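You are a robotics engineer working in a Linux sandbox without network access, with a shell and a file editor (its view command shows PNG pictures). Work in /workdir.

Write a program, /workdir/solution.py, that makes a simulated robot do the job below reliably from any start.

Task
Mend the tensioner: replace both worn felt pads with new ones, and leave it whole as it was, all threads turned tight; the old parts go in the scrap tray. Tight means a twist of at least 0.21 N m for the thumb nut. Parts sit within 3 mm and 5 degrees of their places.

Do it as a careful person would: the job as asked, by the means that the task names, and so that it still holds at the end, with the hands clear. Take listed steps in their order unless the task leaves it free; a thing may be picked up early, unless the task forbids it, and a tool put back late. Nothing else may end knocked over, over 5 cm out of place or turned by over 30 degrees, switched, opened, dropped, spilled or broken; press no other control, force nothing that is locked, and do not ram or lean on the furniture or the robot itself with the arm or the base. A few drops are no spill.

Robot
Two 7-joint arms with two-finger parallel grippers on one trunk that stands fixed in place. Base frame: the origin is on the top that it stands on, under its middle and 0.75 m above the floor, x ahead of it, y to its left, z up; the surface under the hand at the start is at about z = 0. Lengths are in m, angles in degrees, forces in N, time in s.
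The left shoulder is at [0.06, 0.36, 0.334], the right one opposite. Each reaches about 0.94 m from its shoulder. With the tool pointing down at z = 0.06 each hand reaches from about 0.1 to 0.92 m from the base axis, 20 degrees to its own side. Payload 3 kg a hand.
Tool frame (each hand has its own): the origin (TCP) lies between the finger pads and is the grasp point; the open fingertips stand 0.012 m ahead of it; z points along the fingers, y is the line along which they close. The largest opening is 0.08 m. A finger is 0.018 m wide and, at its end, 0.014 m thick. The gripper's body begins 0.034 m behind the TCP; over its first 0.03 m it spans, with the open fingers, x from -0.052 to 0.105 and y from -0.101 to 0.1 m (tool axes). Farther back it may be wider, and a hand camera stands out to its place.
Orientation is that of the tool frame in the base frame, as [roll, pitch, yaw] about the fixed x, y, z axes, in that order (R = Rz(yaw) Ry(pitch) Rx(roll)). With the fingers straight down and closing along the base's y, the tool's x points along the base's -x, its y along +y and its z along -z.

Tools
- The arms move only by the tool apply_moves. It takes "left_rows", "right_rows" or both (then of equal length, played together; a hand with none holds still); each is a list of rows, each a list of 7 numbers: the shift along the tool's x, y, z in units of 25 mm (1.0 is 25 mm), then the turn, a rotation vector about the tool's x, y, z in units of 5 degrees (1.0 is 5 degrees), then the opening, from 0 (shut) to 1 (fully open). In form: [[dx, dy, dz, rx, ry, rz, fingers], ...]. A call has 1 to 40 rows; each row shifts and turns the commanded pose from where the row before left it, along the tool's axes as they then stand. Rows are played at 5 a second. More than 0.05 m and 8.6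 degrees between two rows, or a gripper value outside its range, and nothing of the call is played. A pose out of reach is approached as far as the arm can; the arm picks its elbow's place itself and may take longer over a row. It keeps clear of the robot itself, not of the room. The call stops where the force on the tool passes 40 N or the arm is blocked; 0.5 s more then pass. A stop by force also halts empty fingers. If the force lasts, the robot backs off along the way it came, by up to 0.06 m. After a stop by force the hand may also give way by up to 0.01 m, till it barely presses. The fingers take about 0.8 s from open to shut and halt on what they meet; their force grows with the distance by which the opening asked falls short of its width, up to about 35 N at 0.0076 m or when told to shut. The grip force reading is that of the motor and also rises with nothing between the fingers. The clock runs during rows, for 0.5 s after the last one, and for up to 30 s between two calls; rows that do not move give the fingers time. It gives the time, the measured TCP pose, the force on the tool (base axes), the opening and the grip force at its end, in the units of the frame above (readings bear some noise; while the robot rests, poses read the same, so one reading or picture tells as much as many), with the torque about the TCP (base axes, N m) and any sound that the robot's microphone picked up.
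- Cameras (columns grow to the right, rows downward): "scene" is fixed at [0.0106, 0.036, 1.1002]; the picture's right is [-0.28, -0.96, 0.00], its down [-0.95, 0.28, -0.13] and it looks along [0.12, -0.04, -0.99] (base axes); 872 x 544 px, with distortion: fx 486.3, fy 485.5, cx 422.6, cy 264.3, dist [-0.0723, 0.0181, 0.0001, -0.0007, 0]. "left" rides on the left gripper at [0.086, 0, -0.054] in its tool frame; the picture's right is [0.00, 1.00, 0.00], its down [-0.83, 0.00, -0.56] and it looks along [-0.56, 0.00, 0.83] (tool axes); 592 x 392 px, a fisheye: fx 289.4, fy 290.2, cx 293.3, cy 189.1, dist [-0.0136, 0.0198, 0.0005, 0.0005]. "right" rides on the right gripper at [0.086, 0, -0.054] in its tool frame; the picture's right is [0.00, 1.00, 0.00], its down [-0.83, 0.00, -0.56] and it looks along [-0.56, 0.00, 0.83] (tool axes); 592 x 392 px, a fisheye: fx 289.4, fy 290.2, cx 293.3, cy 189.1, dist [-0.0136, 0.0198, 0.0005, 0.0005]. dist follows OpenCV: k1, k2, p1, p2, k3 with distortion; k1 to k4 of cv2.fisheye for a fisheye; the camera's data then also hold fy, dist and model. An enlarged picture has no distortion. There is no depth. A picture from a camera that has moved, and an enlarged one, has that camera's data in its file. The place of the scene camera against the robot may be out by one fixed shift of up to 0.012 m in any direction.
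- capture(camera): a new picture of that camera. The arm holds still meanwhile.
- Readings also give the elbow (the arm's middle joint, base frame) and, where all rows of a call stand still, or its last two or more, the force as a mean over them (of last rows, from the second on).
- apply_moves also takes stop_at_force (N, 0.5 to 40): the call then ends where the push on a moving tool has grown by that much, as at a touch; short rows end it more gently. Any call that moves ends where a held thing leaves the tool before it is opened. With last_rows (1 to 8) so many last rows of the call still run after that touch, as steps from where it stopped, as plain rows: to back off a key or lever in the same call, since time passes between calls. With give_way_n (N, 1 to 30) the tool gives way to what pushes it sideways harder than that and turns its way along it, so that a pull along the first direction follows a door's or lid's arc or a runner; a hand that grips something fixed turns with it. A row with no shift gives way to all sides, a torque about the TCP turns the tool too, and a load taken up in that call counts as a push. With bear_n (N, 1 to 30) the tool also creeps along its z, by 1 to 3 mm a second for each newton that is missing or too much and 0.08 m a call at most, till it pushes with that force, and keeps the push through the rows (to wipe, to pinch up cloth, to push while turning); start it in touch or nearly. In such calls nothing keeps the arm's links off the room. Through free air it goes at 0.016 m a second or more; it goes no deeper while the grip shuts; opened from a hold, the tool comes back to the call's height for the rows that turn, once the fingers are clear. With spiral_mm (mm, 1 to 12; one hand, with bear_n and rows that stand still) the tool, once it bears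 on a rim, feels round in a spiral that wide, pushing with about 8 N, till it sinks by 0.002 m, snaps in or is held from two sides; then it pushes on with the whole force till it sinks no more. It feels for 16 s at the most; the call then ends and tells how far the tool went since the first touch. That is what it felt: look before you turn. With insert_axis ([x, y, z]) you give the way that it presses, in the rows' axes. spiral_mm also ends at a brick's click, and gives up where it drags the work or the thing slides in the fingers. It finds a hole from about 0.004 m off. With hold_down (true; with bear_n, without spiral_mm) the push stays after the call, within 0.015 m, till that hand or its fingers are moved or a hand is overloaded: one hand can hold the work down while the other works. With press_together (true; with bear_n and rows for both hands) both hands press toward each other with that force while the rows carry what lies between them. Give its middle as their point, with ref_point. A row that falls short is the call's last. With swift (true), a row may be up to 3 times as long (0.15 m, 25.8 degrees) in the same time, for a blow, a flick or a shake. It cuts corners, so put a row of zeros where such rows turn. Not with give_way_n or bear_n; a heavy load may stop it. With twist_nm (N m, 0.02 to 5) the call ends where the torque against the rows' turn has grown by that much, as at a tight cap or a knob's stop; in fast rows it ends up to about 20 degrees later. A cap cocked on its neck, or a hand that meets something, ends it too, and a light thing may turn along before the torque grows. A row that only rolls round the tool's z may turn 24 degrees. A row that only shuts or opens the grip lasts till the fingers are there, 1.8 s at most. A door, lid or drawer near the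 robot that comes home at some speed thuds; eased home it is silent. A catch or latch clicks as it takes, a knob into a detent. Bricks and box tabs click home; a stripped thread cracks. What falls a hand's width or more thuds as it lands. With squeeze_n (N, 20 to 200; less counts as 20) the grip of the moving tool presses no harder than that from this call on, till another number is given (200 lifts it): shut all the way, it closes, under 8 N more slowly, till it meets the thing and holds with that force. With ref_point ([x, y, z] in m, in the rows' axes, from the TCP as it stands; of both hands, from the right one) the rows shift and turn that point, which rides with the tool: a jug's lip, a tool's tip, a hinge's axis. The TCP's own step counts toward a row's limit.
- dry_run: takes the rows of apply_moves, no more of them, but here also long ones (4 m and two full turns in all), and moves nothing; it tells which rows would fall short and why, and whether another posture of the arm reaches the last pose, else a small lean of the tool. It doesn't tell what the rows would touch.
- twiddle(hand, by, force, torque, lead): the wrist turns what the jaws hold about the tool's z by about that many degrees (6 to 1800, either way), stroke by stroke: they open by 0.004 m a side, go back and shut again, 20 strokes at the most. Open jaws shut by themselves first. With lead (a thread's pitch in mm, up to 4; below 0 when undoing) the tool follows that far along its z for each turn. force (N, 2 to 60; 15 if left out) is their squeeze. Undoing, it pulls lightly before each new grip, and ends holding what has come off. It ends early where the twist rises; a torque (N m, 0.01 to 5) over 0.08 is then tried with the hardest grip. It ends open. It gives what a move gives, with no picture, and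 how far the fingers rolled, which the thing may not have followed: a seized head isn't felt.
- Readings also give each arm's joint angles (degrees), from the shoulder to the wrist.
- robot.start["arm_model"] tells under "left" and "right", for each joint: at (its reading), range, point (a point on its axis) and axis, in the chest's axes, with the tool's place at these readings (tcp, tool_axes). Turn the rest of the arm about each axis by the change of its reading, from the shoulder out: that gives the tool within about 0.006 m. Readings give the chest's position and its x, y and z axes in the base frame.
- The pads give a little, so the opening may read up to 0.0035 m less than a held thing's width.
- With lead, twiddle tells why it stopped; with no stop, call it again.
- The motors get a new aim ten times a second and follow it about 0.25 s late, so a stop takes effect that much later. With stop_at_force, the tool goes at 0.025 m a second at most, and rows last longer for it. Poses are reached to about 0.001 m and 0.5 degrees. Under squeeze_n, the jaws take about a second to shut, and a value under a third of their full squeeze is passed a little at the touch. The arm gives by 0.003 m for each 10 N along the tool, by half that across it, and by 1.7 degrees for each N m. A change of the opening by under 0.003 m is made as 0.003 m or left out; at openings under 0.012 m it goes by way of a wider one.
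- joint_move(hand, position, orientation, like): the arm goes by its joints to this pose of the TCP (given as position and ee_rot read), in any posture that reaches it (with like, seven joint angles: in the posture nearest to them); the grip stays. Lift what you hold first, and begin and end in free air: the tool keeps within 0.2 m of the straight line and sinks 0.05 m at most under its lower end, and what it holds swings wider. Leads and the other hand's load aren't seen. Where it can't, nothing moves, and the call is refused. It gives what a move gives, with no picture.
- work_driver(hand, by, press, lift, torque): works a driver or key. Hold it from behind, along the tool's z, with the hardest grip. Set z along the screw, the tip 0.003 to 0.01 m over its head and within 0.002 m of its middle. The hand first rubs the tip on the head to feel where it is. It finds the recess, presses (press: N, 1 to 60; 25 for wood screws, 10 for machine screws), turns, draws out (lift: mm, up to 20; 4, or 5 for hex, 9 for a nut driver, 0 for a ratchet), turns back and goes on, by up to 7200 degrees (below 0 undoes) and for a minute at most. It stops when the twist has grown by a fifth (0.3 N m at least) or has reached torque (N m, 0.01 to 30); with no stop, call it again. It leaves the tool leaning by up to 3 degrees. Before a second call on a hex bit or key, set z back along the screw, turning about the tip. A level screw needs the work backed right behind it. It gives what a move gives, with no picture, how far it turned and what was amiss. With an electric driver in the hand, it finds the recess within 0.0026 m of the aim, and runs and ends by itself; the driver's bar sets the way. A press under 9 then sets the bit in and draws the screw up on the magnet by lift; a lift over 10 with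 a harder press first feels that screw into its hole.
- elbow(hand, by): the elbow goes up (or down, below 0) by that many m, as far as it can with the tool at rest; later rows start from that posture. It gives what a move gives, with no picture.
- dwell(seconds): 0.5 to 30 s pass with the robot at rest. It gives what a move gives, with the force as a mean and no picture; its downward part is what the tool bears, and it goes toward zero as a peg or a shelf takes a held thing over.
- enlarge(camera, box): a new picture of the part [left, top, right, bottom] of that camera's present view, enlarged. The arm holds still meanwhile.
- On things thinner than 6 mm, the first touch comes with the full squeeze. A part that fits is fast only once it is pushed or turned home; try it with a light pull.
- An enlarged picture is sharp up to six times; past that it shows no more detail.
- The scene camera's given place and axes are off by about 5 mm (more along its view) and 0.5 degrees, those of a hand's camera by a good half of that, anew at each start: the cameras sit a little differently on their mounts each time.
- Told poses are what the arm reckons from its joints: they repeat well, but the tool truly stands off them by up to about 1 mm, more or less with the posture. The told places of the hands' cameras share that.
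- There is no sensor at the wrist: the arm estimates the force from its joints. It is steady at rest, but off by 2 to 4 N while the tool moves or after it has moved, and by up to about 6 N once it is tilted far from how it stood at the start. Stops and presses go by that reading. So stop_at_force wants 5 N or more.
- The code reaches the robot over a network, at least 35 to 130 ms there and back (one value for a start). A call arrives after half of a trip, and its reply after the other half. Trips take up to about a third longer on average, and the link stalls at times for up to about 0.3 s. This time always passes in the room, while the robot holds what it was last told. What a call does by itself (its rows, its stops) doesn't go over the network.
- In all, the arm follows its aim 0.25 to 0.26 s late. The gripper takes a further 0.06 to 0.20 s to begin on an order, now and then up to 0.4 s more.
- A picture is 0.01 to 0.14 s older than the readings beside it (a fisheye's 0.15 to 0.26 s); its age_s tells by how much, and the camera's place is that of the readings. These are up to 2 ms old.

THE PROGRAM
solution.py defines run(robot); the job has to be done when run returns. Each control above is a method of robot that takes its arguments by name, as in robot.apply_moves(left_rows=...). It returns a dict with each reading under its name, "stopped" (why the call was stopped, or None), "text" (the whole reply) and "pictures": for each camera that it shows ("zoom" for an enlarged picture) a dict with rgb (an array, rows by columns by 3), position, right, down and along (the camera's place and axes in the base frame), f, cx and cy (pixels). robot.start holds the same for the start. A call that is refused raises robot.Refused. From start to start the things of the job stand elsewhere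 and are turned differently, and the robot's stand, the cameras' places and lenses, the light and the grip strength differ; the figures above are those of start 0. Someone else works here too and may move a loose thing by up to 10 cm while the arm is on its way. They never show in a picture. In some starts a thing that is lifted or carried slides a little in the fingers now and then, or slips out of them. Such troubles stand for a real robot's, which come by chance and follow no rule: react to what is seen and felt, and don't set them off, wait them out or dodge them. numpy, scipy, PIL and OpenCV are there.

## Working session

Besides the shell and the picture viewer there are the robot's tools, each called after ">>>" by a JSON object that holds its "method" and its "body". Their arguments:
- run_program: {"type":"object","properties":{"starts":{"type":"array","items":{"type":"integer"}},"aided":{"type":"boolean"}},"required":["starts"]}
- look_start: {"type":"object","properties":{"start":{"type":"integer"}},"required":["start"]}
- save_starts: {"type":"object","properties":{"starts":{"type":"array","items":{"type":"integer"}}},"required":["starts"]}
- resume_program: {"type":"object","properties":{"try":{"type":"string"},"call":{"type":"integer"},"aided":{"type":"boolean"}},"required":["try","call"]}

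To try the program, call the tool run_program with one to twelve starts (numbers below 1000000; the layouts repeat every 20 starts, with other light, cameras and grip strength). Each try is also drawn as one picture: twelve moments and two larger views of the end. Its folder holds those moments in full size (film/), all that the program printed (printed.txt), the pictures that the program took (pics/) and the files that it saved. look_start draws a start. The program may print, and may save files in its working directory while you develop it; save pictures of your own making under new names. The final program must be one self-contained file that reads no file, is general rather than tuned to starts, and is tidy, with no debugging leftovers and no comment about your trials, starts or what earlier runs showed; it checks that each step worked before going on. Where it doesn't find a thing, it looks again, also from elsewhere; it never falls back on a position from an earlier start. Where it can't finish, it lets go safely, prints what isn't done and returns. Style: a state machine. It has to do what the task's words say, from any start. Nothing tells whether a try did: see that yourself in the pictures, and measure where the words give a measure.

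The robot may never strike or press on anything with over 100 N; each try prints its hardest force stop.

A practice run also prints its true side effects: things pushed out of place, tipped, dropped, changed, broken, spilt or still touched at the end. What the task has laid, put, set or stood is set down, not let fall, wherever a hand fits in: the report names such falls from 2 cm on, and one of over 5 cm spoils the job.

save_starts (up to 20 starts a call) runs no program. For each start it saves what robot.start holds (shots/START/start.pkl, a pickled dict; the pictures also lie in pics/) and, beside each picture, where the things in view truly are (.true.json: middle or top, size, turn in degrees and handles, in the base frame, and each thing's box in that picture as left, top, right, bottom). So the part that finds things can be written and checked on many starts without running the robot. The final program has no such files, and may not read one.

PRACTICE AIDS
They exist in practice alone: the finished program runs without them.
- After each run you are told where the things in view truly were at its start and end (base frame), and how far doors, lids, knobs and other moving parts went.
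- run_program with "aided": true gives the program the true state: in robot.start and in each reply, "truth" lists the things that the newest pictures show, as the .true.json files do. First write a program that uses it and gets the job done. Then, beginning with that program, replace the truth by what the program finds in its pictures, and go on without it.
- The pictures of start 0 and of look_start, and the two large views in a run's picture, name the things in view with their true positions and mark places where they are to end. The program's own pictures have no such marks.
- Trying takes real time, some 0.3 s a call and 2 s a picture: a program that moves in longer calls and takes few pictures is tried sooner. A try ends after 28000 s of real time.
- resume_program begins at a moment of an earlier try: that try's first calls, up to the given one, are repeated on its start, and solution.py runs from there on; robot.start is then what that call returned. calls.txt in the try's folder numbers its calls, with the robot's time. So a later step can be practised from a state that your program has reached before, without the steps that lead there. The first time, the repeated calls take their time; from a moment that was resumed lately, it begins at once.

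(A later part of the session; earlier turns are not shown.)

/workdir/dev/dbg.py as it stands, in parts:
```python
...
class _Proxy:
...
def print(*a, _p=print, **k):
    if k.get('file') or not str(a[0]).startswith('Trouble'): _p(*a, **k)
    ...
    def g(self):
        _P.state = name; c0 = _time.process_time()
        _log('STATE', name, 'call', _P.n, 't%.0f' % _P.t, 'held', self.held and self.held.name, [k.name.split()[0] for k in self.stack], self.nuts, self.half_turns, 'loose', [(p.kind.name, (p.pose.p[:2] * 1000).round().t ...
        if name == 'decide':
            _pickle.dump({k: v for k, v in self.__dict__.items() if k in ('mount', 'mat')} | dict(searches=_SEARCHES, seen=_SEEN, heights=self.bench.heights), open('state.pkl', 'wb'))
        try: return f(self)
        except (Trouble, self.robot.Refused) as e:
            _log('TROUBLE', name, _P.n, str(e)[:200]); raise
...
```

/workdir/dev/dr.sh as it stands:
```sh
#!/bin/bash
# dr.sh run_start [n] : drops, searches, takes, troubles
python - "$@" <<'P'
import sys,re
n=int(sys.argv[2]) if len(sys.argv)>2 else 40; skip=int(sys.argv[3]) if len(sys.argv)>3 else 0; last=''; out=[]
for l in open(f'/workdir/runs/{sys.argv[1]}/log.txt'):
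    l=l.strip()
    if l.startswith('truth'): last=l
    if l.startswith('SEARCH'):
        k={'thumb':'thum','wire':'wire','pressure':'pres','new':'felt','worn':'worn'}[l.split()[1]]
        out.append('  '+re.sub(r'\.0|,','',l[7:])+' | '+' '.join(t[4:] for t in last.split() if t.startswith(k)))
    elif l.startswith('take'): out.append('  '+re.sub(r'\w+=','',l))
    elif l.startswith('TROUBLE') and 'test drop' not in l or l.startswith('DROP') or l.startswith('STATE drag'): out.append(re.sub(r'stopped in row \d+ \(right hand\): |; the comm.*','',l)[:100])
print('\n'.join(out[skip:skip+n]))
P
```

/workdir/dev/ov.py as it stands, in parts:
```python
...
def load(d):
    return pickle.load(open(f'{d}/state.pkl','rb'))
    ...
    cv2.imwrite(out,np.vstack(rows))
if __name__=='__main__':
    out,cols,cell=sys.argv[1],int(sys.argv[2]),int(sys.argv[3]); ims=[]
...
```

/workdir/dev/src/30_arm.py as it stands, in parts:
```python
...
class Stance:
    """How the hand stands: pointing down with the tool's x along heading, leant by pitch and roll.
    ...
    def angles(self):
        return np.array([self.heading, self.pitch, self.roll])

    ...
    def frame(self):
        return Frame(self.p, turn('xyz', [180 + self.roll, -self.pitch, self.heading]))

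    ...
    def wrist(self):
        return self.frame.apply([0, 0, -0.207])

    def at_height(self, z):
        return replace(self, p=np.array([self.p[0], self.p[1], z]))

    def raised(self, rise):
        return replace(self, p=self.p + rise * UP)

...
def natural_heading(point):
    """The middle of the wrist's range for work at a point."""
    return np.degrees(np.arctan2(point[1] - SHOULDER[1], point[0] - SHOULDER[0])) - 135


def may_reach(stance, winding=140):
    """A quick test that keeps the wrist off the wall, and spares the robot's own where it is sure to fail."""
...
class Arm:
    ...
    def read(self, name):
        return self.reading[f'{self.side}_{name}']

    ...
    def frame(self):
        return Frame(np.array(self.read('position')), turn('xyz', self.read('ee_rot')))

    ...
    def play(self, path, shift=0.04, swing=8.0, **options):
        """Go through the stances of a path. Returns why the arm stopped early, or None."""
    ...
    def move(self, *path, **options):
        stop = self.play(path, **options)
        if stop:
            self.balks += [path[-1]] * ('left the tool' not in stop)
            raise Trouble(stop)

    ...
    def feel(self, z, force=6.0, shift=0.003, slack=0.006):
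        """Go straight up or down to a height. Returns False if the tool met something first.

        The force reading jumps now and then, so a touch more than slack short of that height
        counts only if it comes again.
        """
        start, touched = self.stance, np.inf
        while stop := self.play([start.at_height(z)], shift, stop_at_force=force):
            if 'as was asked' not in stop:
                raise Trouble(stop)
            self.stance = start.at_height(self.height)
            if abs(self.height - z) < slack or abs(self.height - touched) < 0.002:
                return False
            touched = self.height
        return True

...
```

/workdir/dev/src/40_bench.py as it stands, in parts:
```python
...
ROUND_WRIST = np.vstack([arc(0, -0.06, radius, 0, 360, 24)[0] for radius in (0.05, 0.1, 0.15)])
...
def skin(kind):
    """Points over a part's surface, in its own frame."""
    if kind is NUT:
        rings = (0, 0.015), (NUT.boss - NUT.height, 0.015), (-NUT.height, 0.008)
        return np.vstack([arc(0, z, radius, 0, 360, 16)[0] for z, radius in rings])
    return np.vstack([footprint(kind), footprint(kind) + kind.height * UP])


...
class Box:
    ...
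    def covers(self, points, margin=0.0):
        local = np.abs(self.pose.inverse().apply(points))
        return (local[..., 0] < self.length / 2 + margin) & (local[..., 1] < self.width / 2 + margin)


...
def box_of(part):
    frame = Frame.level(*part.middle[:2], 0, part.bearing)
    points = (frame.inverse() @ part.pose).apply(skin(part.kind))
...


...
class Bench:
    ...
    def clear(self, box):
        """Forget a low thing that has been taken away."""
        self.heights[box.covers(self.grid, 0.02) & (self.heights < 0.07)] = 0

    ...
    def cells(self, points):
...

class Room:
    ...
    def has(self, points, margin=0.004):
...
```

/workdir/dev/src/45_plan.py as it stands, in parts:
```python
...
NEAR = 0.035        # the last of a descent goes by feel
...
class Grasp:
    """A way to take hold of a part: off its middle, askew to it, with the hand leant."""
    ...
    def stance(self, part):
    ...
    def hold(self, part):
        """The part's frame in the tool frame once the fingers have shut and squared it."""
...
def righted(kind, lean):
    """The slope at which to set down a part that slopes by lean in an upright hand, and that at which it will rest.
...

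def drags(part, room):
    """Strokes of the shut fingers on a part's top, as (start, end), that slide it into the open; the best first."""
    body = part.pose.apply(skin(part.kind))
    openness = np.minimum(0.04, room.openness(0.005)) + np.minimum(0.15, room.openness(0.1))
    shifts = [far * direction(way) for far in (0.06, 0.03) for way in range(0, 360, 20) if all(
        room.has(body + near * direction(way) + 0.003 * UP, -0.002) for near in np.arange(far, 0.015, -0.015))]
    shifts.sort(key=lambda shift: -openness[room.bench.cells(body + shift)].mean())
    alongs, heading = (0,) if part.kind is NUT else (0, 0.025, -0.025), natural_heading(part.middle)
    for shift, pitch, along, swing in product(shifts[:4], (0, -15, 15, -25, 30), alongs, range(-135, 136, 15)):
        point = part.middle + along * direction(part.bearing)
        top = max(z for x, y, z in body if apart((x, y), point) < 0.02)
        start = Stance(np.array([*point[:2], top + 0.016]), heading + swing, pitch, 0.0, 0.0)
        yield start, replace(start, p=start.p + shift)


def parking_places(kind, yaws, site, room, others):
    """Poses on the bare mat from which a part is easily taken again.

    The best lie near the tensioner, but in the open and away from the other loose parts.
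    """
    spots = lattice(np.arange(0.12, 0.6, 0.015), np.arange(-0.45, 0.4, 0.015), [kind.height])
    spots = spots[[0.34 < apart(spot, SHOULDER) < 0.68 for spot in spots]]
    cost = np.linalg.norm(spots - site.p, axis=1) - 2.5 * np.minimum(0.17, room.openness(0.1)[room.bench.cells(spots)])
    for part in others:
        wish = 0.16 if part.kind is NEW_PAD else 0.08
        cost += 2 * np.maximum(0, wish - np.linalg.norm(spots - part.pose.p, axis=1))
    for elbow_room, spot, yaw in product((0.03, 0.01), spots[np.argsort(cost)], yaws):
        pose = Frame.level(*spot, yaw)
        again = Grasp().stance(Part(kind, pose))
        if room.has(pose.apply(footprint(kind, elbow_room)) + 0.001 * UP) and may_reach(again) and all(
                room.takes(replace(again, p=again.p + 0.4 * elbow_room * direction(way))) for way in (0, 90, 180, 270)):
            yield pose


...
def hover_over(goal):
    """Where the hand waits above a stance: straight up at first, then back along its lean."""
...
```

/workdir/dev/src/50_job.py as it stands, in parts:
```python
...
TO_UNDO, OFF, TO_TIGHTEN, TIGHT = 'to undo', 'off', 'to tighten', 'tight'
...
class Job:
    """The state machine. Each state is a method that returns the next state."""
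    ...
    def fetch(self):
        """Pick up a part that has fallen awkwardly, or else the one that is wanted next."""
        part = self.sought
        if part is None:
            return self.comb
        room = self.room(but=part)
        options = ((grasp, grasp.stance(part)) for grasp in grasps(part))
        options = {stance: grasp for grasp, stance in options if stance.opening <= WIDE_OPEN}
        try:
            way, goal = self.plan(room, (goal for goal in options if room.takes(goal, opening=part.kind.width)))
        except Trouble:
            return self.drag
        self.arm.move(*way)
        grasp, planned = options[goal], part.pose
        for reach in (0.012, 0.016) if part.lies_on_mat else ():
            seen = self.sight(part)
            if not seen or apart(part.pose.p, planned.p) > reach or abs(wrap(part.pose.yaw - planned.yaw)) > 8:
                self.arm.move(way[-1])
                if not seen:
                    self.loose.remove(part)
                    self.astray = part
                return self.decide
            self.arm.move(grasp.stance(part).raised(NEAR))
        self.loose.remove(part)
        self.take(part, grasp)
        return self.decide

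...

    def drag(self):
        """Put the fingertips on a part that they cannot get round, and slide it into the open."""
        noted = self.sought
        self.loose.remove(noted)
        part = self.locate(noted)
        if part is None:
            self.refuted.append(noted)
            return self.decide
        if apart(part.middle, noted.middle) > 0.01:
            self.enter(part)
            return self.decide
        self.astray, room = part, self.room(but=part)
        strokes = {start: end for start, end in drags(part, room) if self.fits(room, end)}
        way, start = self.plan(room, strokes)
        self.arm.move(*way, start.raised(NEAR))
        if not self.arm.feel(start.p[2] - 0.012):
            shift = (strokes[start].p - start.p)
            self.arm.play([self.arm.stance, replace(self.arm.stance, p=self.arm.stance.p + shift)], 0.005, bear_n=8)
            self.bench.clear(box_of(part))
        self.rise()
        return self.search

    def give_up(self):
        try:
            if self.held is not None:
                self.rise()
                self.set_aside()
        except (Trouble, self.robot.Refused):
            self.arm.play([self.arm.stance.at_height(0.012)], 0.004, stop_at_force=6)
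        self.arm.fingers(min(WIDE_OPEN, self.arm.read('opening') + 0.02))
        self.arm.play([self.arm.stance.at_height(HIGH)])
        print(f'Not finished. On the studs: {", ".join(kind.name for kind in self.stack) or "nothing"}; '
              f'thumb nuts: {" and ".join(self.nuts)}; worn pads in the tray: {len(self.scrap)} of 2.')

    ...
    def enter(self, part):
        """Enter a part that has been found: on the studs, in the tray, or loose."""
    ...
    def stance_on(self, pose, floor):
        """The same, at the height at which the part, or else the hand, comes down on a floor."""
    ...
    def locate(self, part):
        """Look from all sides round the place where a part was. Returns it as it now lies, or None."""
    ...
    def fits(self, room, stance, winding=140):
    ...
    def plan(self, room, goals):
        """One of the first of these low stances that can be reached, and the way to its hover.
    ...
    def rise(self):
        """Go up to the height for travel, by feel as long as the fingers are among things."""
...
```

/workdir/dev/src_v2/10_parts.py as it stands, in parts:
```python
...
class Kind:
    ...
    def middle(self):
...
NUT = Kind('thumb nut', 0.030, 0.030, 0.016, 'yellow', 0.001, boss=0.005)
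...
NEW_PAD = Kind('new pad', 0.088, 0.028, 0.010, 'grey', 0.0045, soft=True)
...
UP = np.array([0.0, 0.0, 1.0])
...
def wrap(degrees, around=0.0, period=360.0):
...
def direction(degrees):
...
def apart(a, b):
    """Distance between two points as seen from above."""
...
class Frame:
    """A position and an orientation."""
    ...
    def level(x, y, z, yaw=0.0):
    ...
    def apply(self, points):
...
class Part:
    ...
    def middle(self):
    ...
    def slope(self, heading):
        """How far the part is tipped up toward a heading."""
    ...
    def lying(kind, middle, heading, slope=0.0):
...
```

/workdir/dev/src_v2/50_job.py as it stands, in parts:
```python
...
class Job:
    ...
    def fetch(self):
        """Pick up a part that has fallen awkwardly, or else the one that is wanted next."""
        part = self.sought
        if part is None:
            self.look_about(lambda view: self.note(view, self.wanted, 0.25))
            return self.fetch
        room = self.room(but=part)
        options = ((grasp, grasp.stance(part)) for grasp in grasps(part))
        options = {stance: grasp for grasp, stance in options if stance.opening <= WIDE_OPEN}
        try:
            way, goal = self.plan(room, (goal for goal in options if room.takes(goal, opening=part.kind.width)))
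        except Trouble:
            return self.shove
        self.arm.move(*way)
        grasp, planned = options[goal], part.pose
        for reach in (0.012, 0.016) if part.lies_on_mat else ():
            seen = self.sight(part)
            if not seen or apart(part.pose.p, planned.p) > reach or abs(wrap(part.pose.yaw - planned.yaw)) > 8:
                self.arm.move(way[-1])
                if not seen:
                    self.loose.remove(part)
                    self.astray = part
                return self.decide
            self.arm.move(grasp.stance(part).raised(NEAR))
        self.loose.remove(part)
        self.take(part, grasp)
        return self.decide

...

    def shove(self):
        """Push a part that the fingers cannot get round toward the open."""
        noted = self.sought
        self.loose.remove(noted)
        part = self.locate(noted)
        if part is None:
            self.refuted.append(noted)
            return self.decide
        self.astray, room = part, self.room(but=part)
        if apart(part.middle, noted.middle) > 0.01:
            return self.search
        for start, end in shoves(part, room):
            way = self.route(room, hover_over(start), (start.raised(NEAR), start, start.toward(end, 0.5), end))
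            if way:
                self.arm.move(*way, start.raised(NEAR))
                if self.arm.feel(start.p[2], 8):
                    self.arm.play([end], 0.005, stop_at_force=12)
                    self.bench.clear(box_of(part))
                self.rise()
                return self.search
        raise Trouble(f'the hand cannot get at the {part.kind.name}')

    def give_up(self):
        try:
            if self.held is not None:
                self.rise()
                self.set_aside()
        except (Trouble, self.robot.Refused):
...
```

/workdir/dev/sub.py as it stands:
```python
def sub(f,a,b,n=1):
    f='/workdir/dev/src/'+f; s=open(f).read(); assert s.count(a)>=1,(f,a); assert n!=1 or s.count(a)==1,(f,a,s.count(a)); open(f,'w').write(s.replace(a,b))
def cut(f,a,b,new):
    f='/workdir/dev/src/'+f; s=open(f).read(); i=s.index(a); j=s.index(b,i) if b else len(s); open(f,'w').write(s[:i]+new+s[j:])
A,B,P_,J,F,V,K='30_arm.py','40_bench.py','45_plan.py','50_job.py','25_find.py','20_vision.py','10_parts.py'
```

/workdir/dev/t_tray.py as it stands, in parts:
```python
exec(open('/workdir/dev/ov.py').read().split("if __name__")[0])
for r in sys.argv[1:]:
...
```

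View /tmp/a.png

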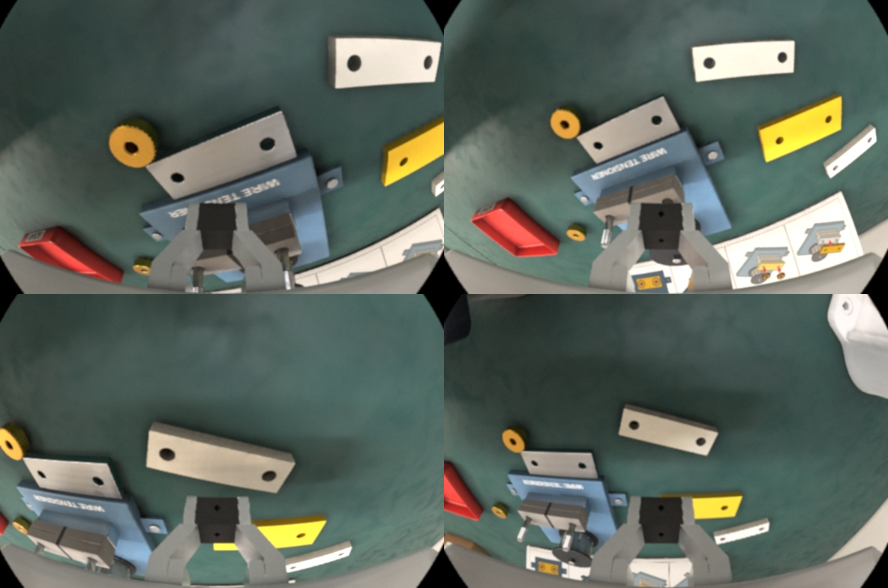

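```bash
cd /workdir/dev/src; python - <<'P'
exec(open('../sub.py').read())
cut(P_,"def drags(","def parking_places",'''def shifts_into_open(part, room):
    """Free shifts of a part, each with the bearing of the face to push on; the most helpful first."""
    body = part.pose.apply(skin(part.kind)) + 0.003 * UP
    openness = np.minimum(0.04, room.openness(0.005)) + np.minimum(0.15, room.openness(0.1))
    free = [(far * direction(face + slant), face)
            for far, face, slant in product((0.07, 0.035), part.bearing + np.arange(0, 360, 90), (0, 25, -25))
            if all(room.has(body + near * direction(face + slant), -0.003) for near in np.arange(far, 0.015, -0.015))]
    return sorted(free, key=lambda option: -openness[room.bench.cells(body + option[0])].mean())


def pushes(part, room):
    """Strokes of the shut fingers, as (start, end), that push a part from behind."""
    box = box_of(part)
    for (shift, face), pitch, z in product(shifts_into_open(part, room), (0, -20, 20), (0.016, 0.028)):
        ahead, sideways = direction(face), round((face - part.bearing) / 90) % 2
        back = np.array([*part.middle[:2], z]) - ahead * ((box.width if sideways else box.length) / 2 + 0.02)
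        asides = (0, 0.03, -0.03) if sideways and part.kind is not NUT else (0,)
        for aside, swing in product(asides, (0, 90, 180, 270, 45, 135, 225, 315)):
            point = back + aside * direction(part.bearing)
            start = Stance(point, wrap(face + swing, natural_heading(point)), pitch, 0.0, 0.0)
            if z - 0.009 < box.pose.p[2]:
                yield start, replace(start, p=point + shift + 0.008 * ahead)


def drags(part, room):
    """Strokes of the shut fingers that slide felt by its top."""
    shifts = shifts_into_open(part, room)[:1] if part.kind.soft and part.is_level else ()
    for (shift, _), pitch, along, swing in product(shifts, (0, -20, 20), (0, 0.025, -0.025), range(-135, 136, 15)):
        point = part.pose.apply([along, 0, 0.014])
        start = Stance(point, natural_heading(point) + swing, pitch, 0.0, 0.0)
        yield start, replace(start, p=point + shift)


''')
cut(J,"    def drag(self):","    def give_up(",'''    def shove(self):
        """Bring a part that the fingers cannot get round into the open."""
        noted = self.sought
        self.loose.remove(noted)
        part = self.locate(noted)
        if part is None:
            self.refuted.append(noted)
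            return self.decide
        if apart(part.middle, noted.middle) > 0.01:
            self.enter(part)
            return self.decide
        room, strokes = self.room(but=part), {}
        for options in (pushes, drags):
            strokes.update(islice((stroke for stroke in options(part, room)
                                   if all(self.fits(room, stance) for stance in stroke)), 120))
        self.astray = part
        way, start = self.plan(room, strokes)
        self.arm.move(*way, start.raised(NEAR))
        on_top = box_of(part).covers(start.p)
        if self.arm.feel(start.p[2] - 0.008 * on_top) != on_top:
            self.arm.play([strokes[start].at_height(self.arm.stance.p[2] - 0.002 * on_top)], 0.004, stop_at_force=20)
            self.bench.clear(box_of(part))
        self.arm.balks.append(start)    # in case that it has not helped
        self.rise()
        return self.search

''')
sub(J,"return self.drag","return self.shove")
sub(A,"            if 'as was asked' not in stop:","            if 'the force on the tool' not in stop:")
P
cd ..; sed -i 's/STATE drag/STATE shove/' dr.sh; ./build.sh; grep -m1 -B3 "TROUBLE set_aside" ../runs/027_start420/log.txt | cut -c1-220
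cat > t_steep.py <<'P'
exec(open('/workdir/dev/ov.py').read().split("if __name__")[0]); exec(open('/workdir/dev/src/50_job.py').read())
d='/workdir/runs/027_start420'; S=load(d)
class R:
    start={f'{s}_{k}':v for s in('left','right') for k,v in dict(position=[.3,0,.3],ee_rot=[180,0,-90],opening=.03).items()}
j=Job(R); j.bench.heights=S['heights']; j.site=Frame.level(.287,.08,.064,-90); j.tray=Frame.level(.307,-.21,.028,-90); j.nuts=[OFF,TO_UNDO]
j.loose=[Part(NEW_PAD,Frame.level(.059,.227,.01,-160)),Part(NEW_PAD,Frame.level(.285,.264,.01,-146))]
part=Part.lying(NUT,np.array([.13,.107,.0105]),-90,180); g=Grasp(0,0,-25,300,-.002,.016); j.held=NUT; j.hold=g.hold(part); here=j.arm.stance=replace(hover_over(g.stance(part)),opening=0)
room=j.room(whole=True); slope,_=righted(NUT,Part(NUT,here.frame@j.hold).slope(here.heading)-here.pitch); print(here,slope)
from collections import Counter; C=Counter(); ok=[]
for pose in parking_places(NUT,[here.heading,*range(-270,90,45)],j.site,room,j.loose):
    s=j.stance_on(Part.lying(NUT,pose.p,pose.yaw,slope).pose,0.)
    why='reach' if not may_reach(s) else 'wrist' if not room.has(s.wrist+ROUND_WRIST) else 'takes' if not j.fits(room,s) else 'hover' if not j.fits(room,hover_over(s)) else 'ok'
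    C[why]+=1
    if why=='ok': ok.append(s)
    if why!='reach' and C[why]<3: print(why,s.p.round(3),s.angles.round(),s.wrist.round(3))
print(C)
P
python t_steep.py
```

```text
1958 /workdir/solution.py
   138 t234.2 {'right_rows': 1} [156.0, 122.1, 120.5] [179.7, 24.9, 29.8] F [0.5, -1.8, 0.3] Mz -0.09 op 0.0286 42.5  
   truth 139 felt[59,227,5]/-160.0/0 felt[285,264,5]/-146.0/0 pres[287,80,52]/-90.0/0 wire[287,80,60]/-90.0/0 thum[287,112,72]/-90.0/0 thum[156,122,110]/22.0/180 worn[287,80,33]/-90.0/0 worn[287,80,43]/-90.0/0 scra[307,-
  hold False thumb nut (7.0 0.0 -14.1|180.0 25.0 180.0)
TROUBLE set_aside 139 there is no room for the hand
Stance(p=array([0.15557109, 0.12176347, 0.12      ]), heading=np.float64(30.00000000000003), pitch=-25, roll=0.0, opening=0) -95.0
wrist [ 0.233 -0.037  0.016] [-135.   60.   -0.] [0.36 0.09 0.12]
wrist [ 0.248 -0.052  0.016] [-135.   60.   -0.] [0.375 0.075 0.12 ]
takes [0.158 0.158 0.016] [-135.   60.   -0.] [0.285 0.285 0.12 ]
takes [0.158 0.173 0.016] [-135.   60.   -0.] [0.285 0.3   0.12 ]
Counter({'reach': 1126, 'wrist': 336, 'takes': 5})
```

```bash
cd /workdir/dev; python - <<'P'
import pickle
S=pickle.load(open('/workdir/runs/027_start427/state.pkl','rb')); print([(i,s['ns'][0],round(s['sure'],2)) for i,s in enumerate(S['searches']) if s['kind'].startswith('pres')])
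S=pickle.load(open('/workdir/runs/027_start424/state.pkl','rb')); print([(i,s['ns'][0],round(s['sure'],2)) for i,s in enumerate(S['searches']) if s['kind'].startswith('pres')])
P
python sv.py /tmp/a.png 260 027_start427:9 027_start424:6
```

```text
[(8, 420, 0.62), (9, 449, 0.35)]
[(4, 309, 0.55), (5, 382, 0.48), (6, 402, 0.45), (7, 432, 0.45), (8, 464, 0.38), (9, 498, 0.34), (21, 1063, 0.32), (22, 1083, 0.26), (23, 1095, 0.48), (24, 1122, 0.48), (25, 1142, 0.48), (26, 1162, 0.37), (27, 1227, 0.76)]
```

```bash
cd /workdir; ls; wc -l dev/src/*; cat dev/build.sh; cat dev/src/00_head.py dev/src/10_parts.py
```

```text
__pycache__
dev
pics
runs
shots
solution.py
start0
   13 dev/src/00_head.py
  147 dev/src/10_parts.py
  221 dev/src/20_vision.py
  142 dev/src/25_find.py
  132 dev/src/27_locate.py
  177 dev/src/30_arm.py
  167 dev/src/40_bench.py
  196 dev/src/45_plan.py
  679 dev/src/50_job.py
 1874 total
#!/bin/bash
# build.sh [final]
cd /workdir/dev
cat src/*.py > /workdir/solution.py
if [ "$1" != final ]; then
  S=$(python - <<'P'
import re
s=open('/workdir/solution.py').read()
s=s[s.index('# ----- states'):s.index('# ----- what is known')]
print(re.findall(r'def (\w+)\(self\)',s))
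P
)
  echo "STATES = $S" >> /workdir/solution.py; cat dbg.py >> /workdir/solution.py
fi
python -m py_compile /workdir/solution.py && python -m pyflakes /workdir/solution.py 2>/dev/null; wc -l /workdir/solution.py
"""Mend the wire tensioner: replace its two worn felt pads.

The right arm does the work, guided by its hand camera; the left arm is put out of the way.
Lengths are in metres and angles in degrees unless a name says otherwise.
"""
from dataclasses import dataclass, replace
from itertools import islice, product, starmap

import cv2
import numpy as np
from scipy.spatial.transform import Rotation


# ---------------------------------------------------------------------------------------------
# The parts
# ---------------------------------------------------------------------------------------------

@dataclass(frozen=True)
class Kind:
    """Size and look of a part. Its frame lies in the middle of its top, x along its length."""
    name: str
    length: float
    width: float
    height: float
    colour: str
    grip_height: float = 0.0    # of the TCP over its top
    boss: float = 0.0           # how much of the height is a boss under its body
    soft: bool = False
    grooved: bool = False

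    @property
    def middle(self):
        return np.array([0.0, 0.0, (self.boss - self.height) / 2])


NUT = Kind('thumb nut', 0.030, 0.030, 0.016, 'yellow', 0.001, boss=0.005)
GUARD = Kind('wire guard', 0.102, 0.044, 0.008, 'yellow', 0.0055)
PLATE = Kind('pressure plate', 0.094, 0.036, 0.008, 'grey', 0.0055)
NEW_PAD = Kind('new pad', 0.088, 0.028, 0.010, 'grey', 0.0045, soft=True)
WORN_PAD = Kind('worn pad', 0.088, 0.028, 0.010, 'grey', 0.0045, soft=True, grooved=True)
TRAY = Kind('scrap tray', 0.150, 0.130, 0.028, 'red')

WORN_STACK = [WORN_PAD, WORN_PAD, PLATE, GUARD]
MENDED_STACK = [NEW_PAD, NEW_PAD, PLATE, GUARD]

STUD_OFFSET = 0.032
STUD_TOP = 0.081
HOLE_RADIUS = 0.0048
BASE_TOP = 0.012
PEDESTAL_TOP = 0.028
GUARD_TOP = 0.064
NUT_TOP = 0.080
TRAY_FLOOR = 0.004
TRAY_WALL = 0.004
BENCH = (-0.16, 0.70, -0.62, 0.62)

UP = np.array([0.0, 0.0, 1.0])


def turn(axes, degrees):
    return Rotation.from_euler(axes, degrees, degrees=True).as_matrix()


def wrap(degrees, around=0.0, period=360.0):
    return around + (degrees - around + period / 2) % period - period / 2


def direction(degrees):
    return np.array([np.cos(np.radians(degrees)), np.sin(np.radians(degrees)), 0.0])


def apart(a, b):
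    """Distance between two points as seen from above."""
    return float(np.hypot(a[0] - b[0], a[1] - b[1]))


def lattice(xs, ys, zs):
    return np.stack(np.meshgrid(xs, ys, zs, indexing='ij'), -1).reshape(-1, 3)


@dataclass(frozen=True, eq=False)
class Frame:
    """A position and an orientation."""
    p: np.ndarray
    R: np.ndarray

    @staticmethod
    def level(x, y, z, yaw=0.0):
        return Frame(np.array([x, y, z], float), turn('z', yaw))

    def __matmul__(self, other):
        return Frame(self.p + self.R @ other.p, self.R @ other.R)

    def inverse(self):
        return Frame(-self.R.T @ self.p, self.R.T)

    def apply(self, points):
        return np.asarray(points) @ self.R.T + self.p

    def nudged(self, step):
        """This frame after a shift and a rotation vector (radians) along its own axes."""
        return self @ Frame(np.array(step[:3], float), Rotation.from_rotvec(step[3:6]).as_matrix())

    def at_height(self, z):
        return Frame(np.array([self.p[0], self.p[1], z]), self.R)

    def facing(self, yaw):
        """This frame, or the same turned end for end if that lies nearer to a yaw."""
        return self @ Frame.level(0, 0, 0, wrap(self.yaw, yaw, 180) - self.yaw)

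    @property
    def yaw(self):
        return float(np.degrees(np.arctan2(self.R[1, 0], self.R[0, 0])))

    @property
    def angle(self):
        return float(np.degrees(Rotation.from_matrix(self.R).magnitude()))


@dataclass(eq=False)
class Part:
    kind: Kind
    pose: Frame

    @property
    def middle(self):
        return self.pose.apply(self.kind.middle)

    @property
    def tilt(self):
        return float(np.degrees(np.arccos(np.clip(self.pose.R[2, 2], -1, 1))))

    @property
    def is_level(self):
        return self.tilt < 1 or self.tilt > 179

    @property
    def lies_on_mat(self):
        """Flat and the right way up."""
        return self.tilt < 1 and abs(self.pose.p[2] - self.kind.height) < 0.002

    @property
    def bearing(self):
        """Which way a bar points as seen from above, or which way a nut is tipped."""
        x, y, _ = self.pose.R[:, 2 if self.kind is NUT and not self.is_level else 0]
        return float(np.degrees(np.arctan2(y, x)))

    def slope(self, heading):
        """How far the part is tipped up toward a heading."""
        ahead = direction(heading)
        if self.kind is NUT:
            return float(np.degrees(np.arctan2(-self.pose.R[:, 2] @ ahead, self.pose.R[2, 2])))
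        return wrap(float(np.degrees(np.arctan2(self.pose.R[2, 0], self.pose.R[:, 0] @ ahead))), 0, 180)

    @staticmethod
    def lying(kind, middle, heading, slope=0.0):
        orientation = turn('yz', [-slope, heading])
        return Part(kind, Frame(middle - orientation @ kind.middle, orientation))
```

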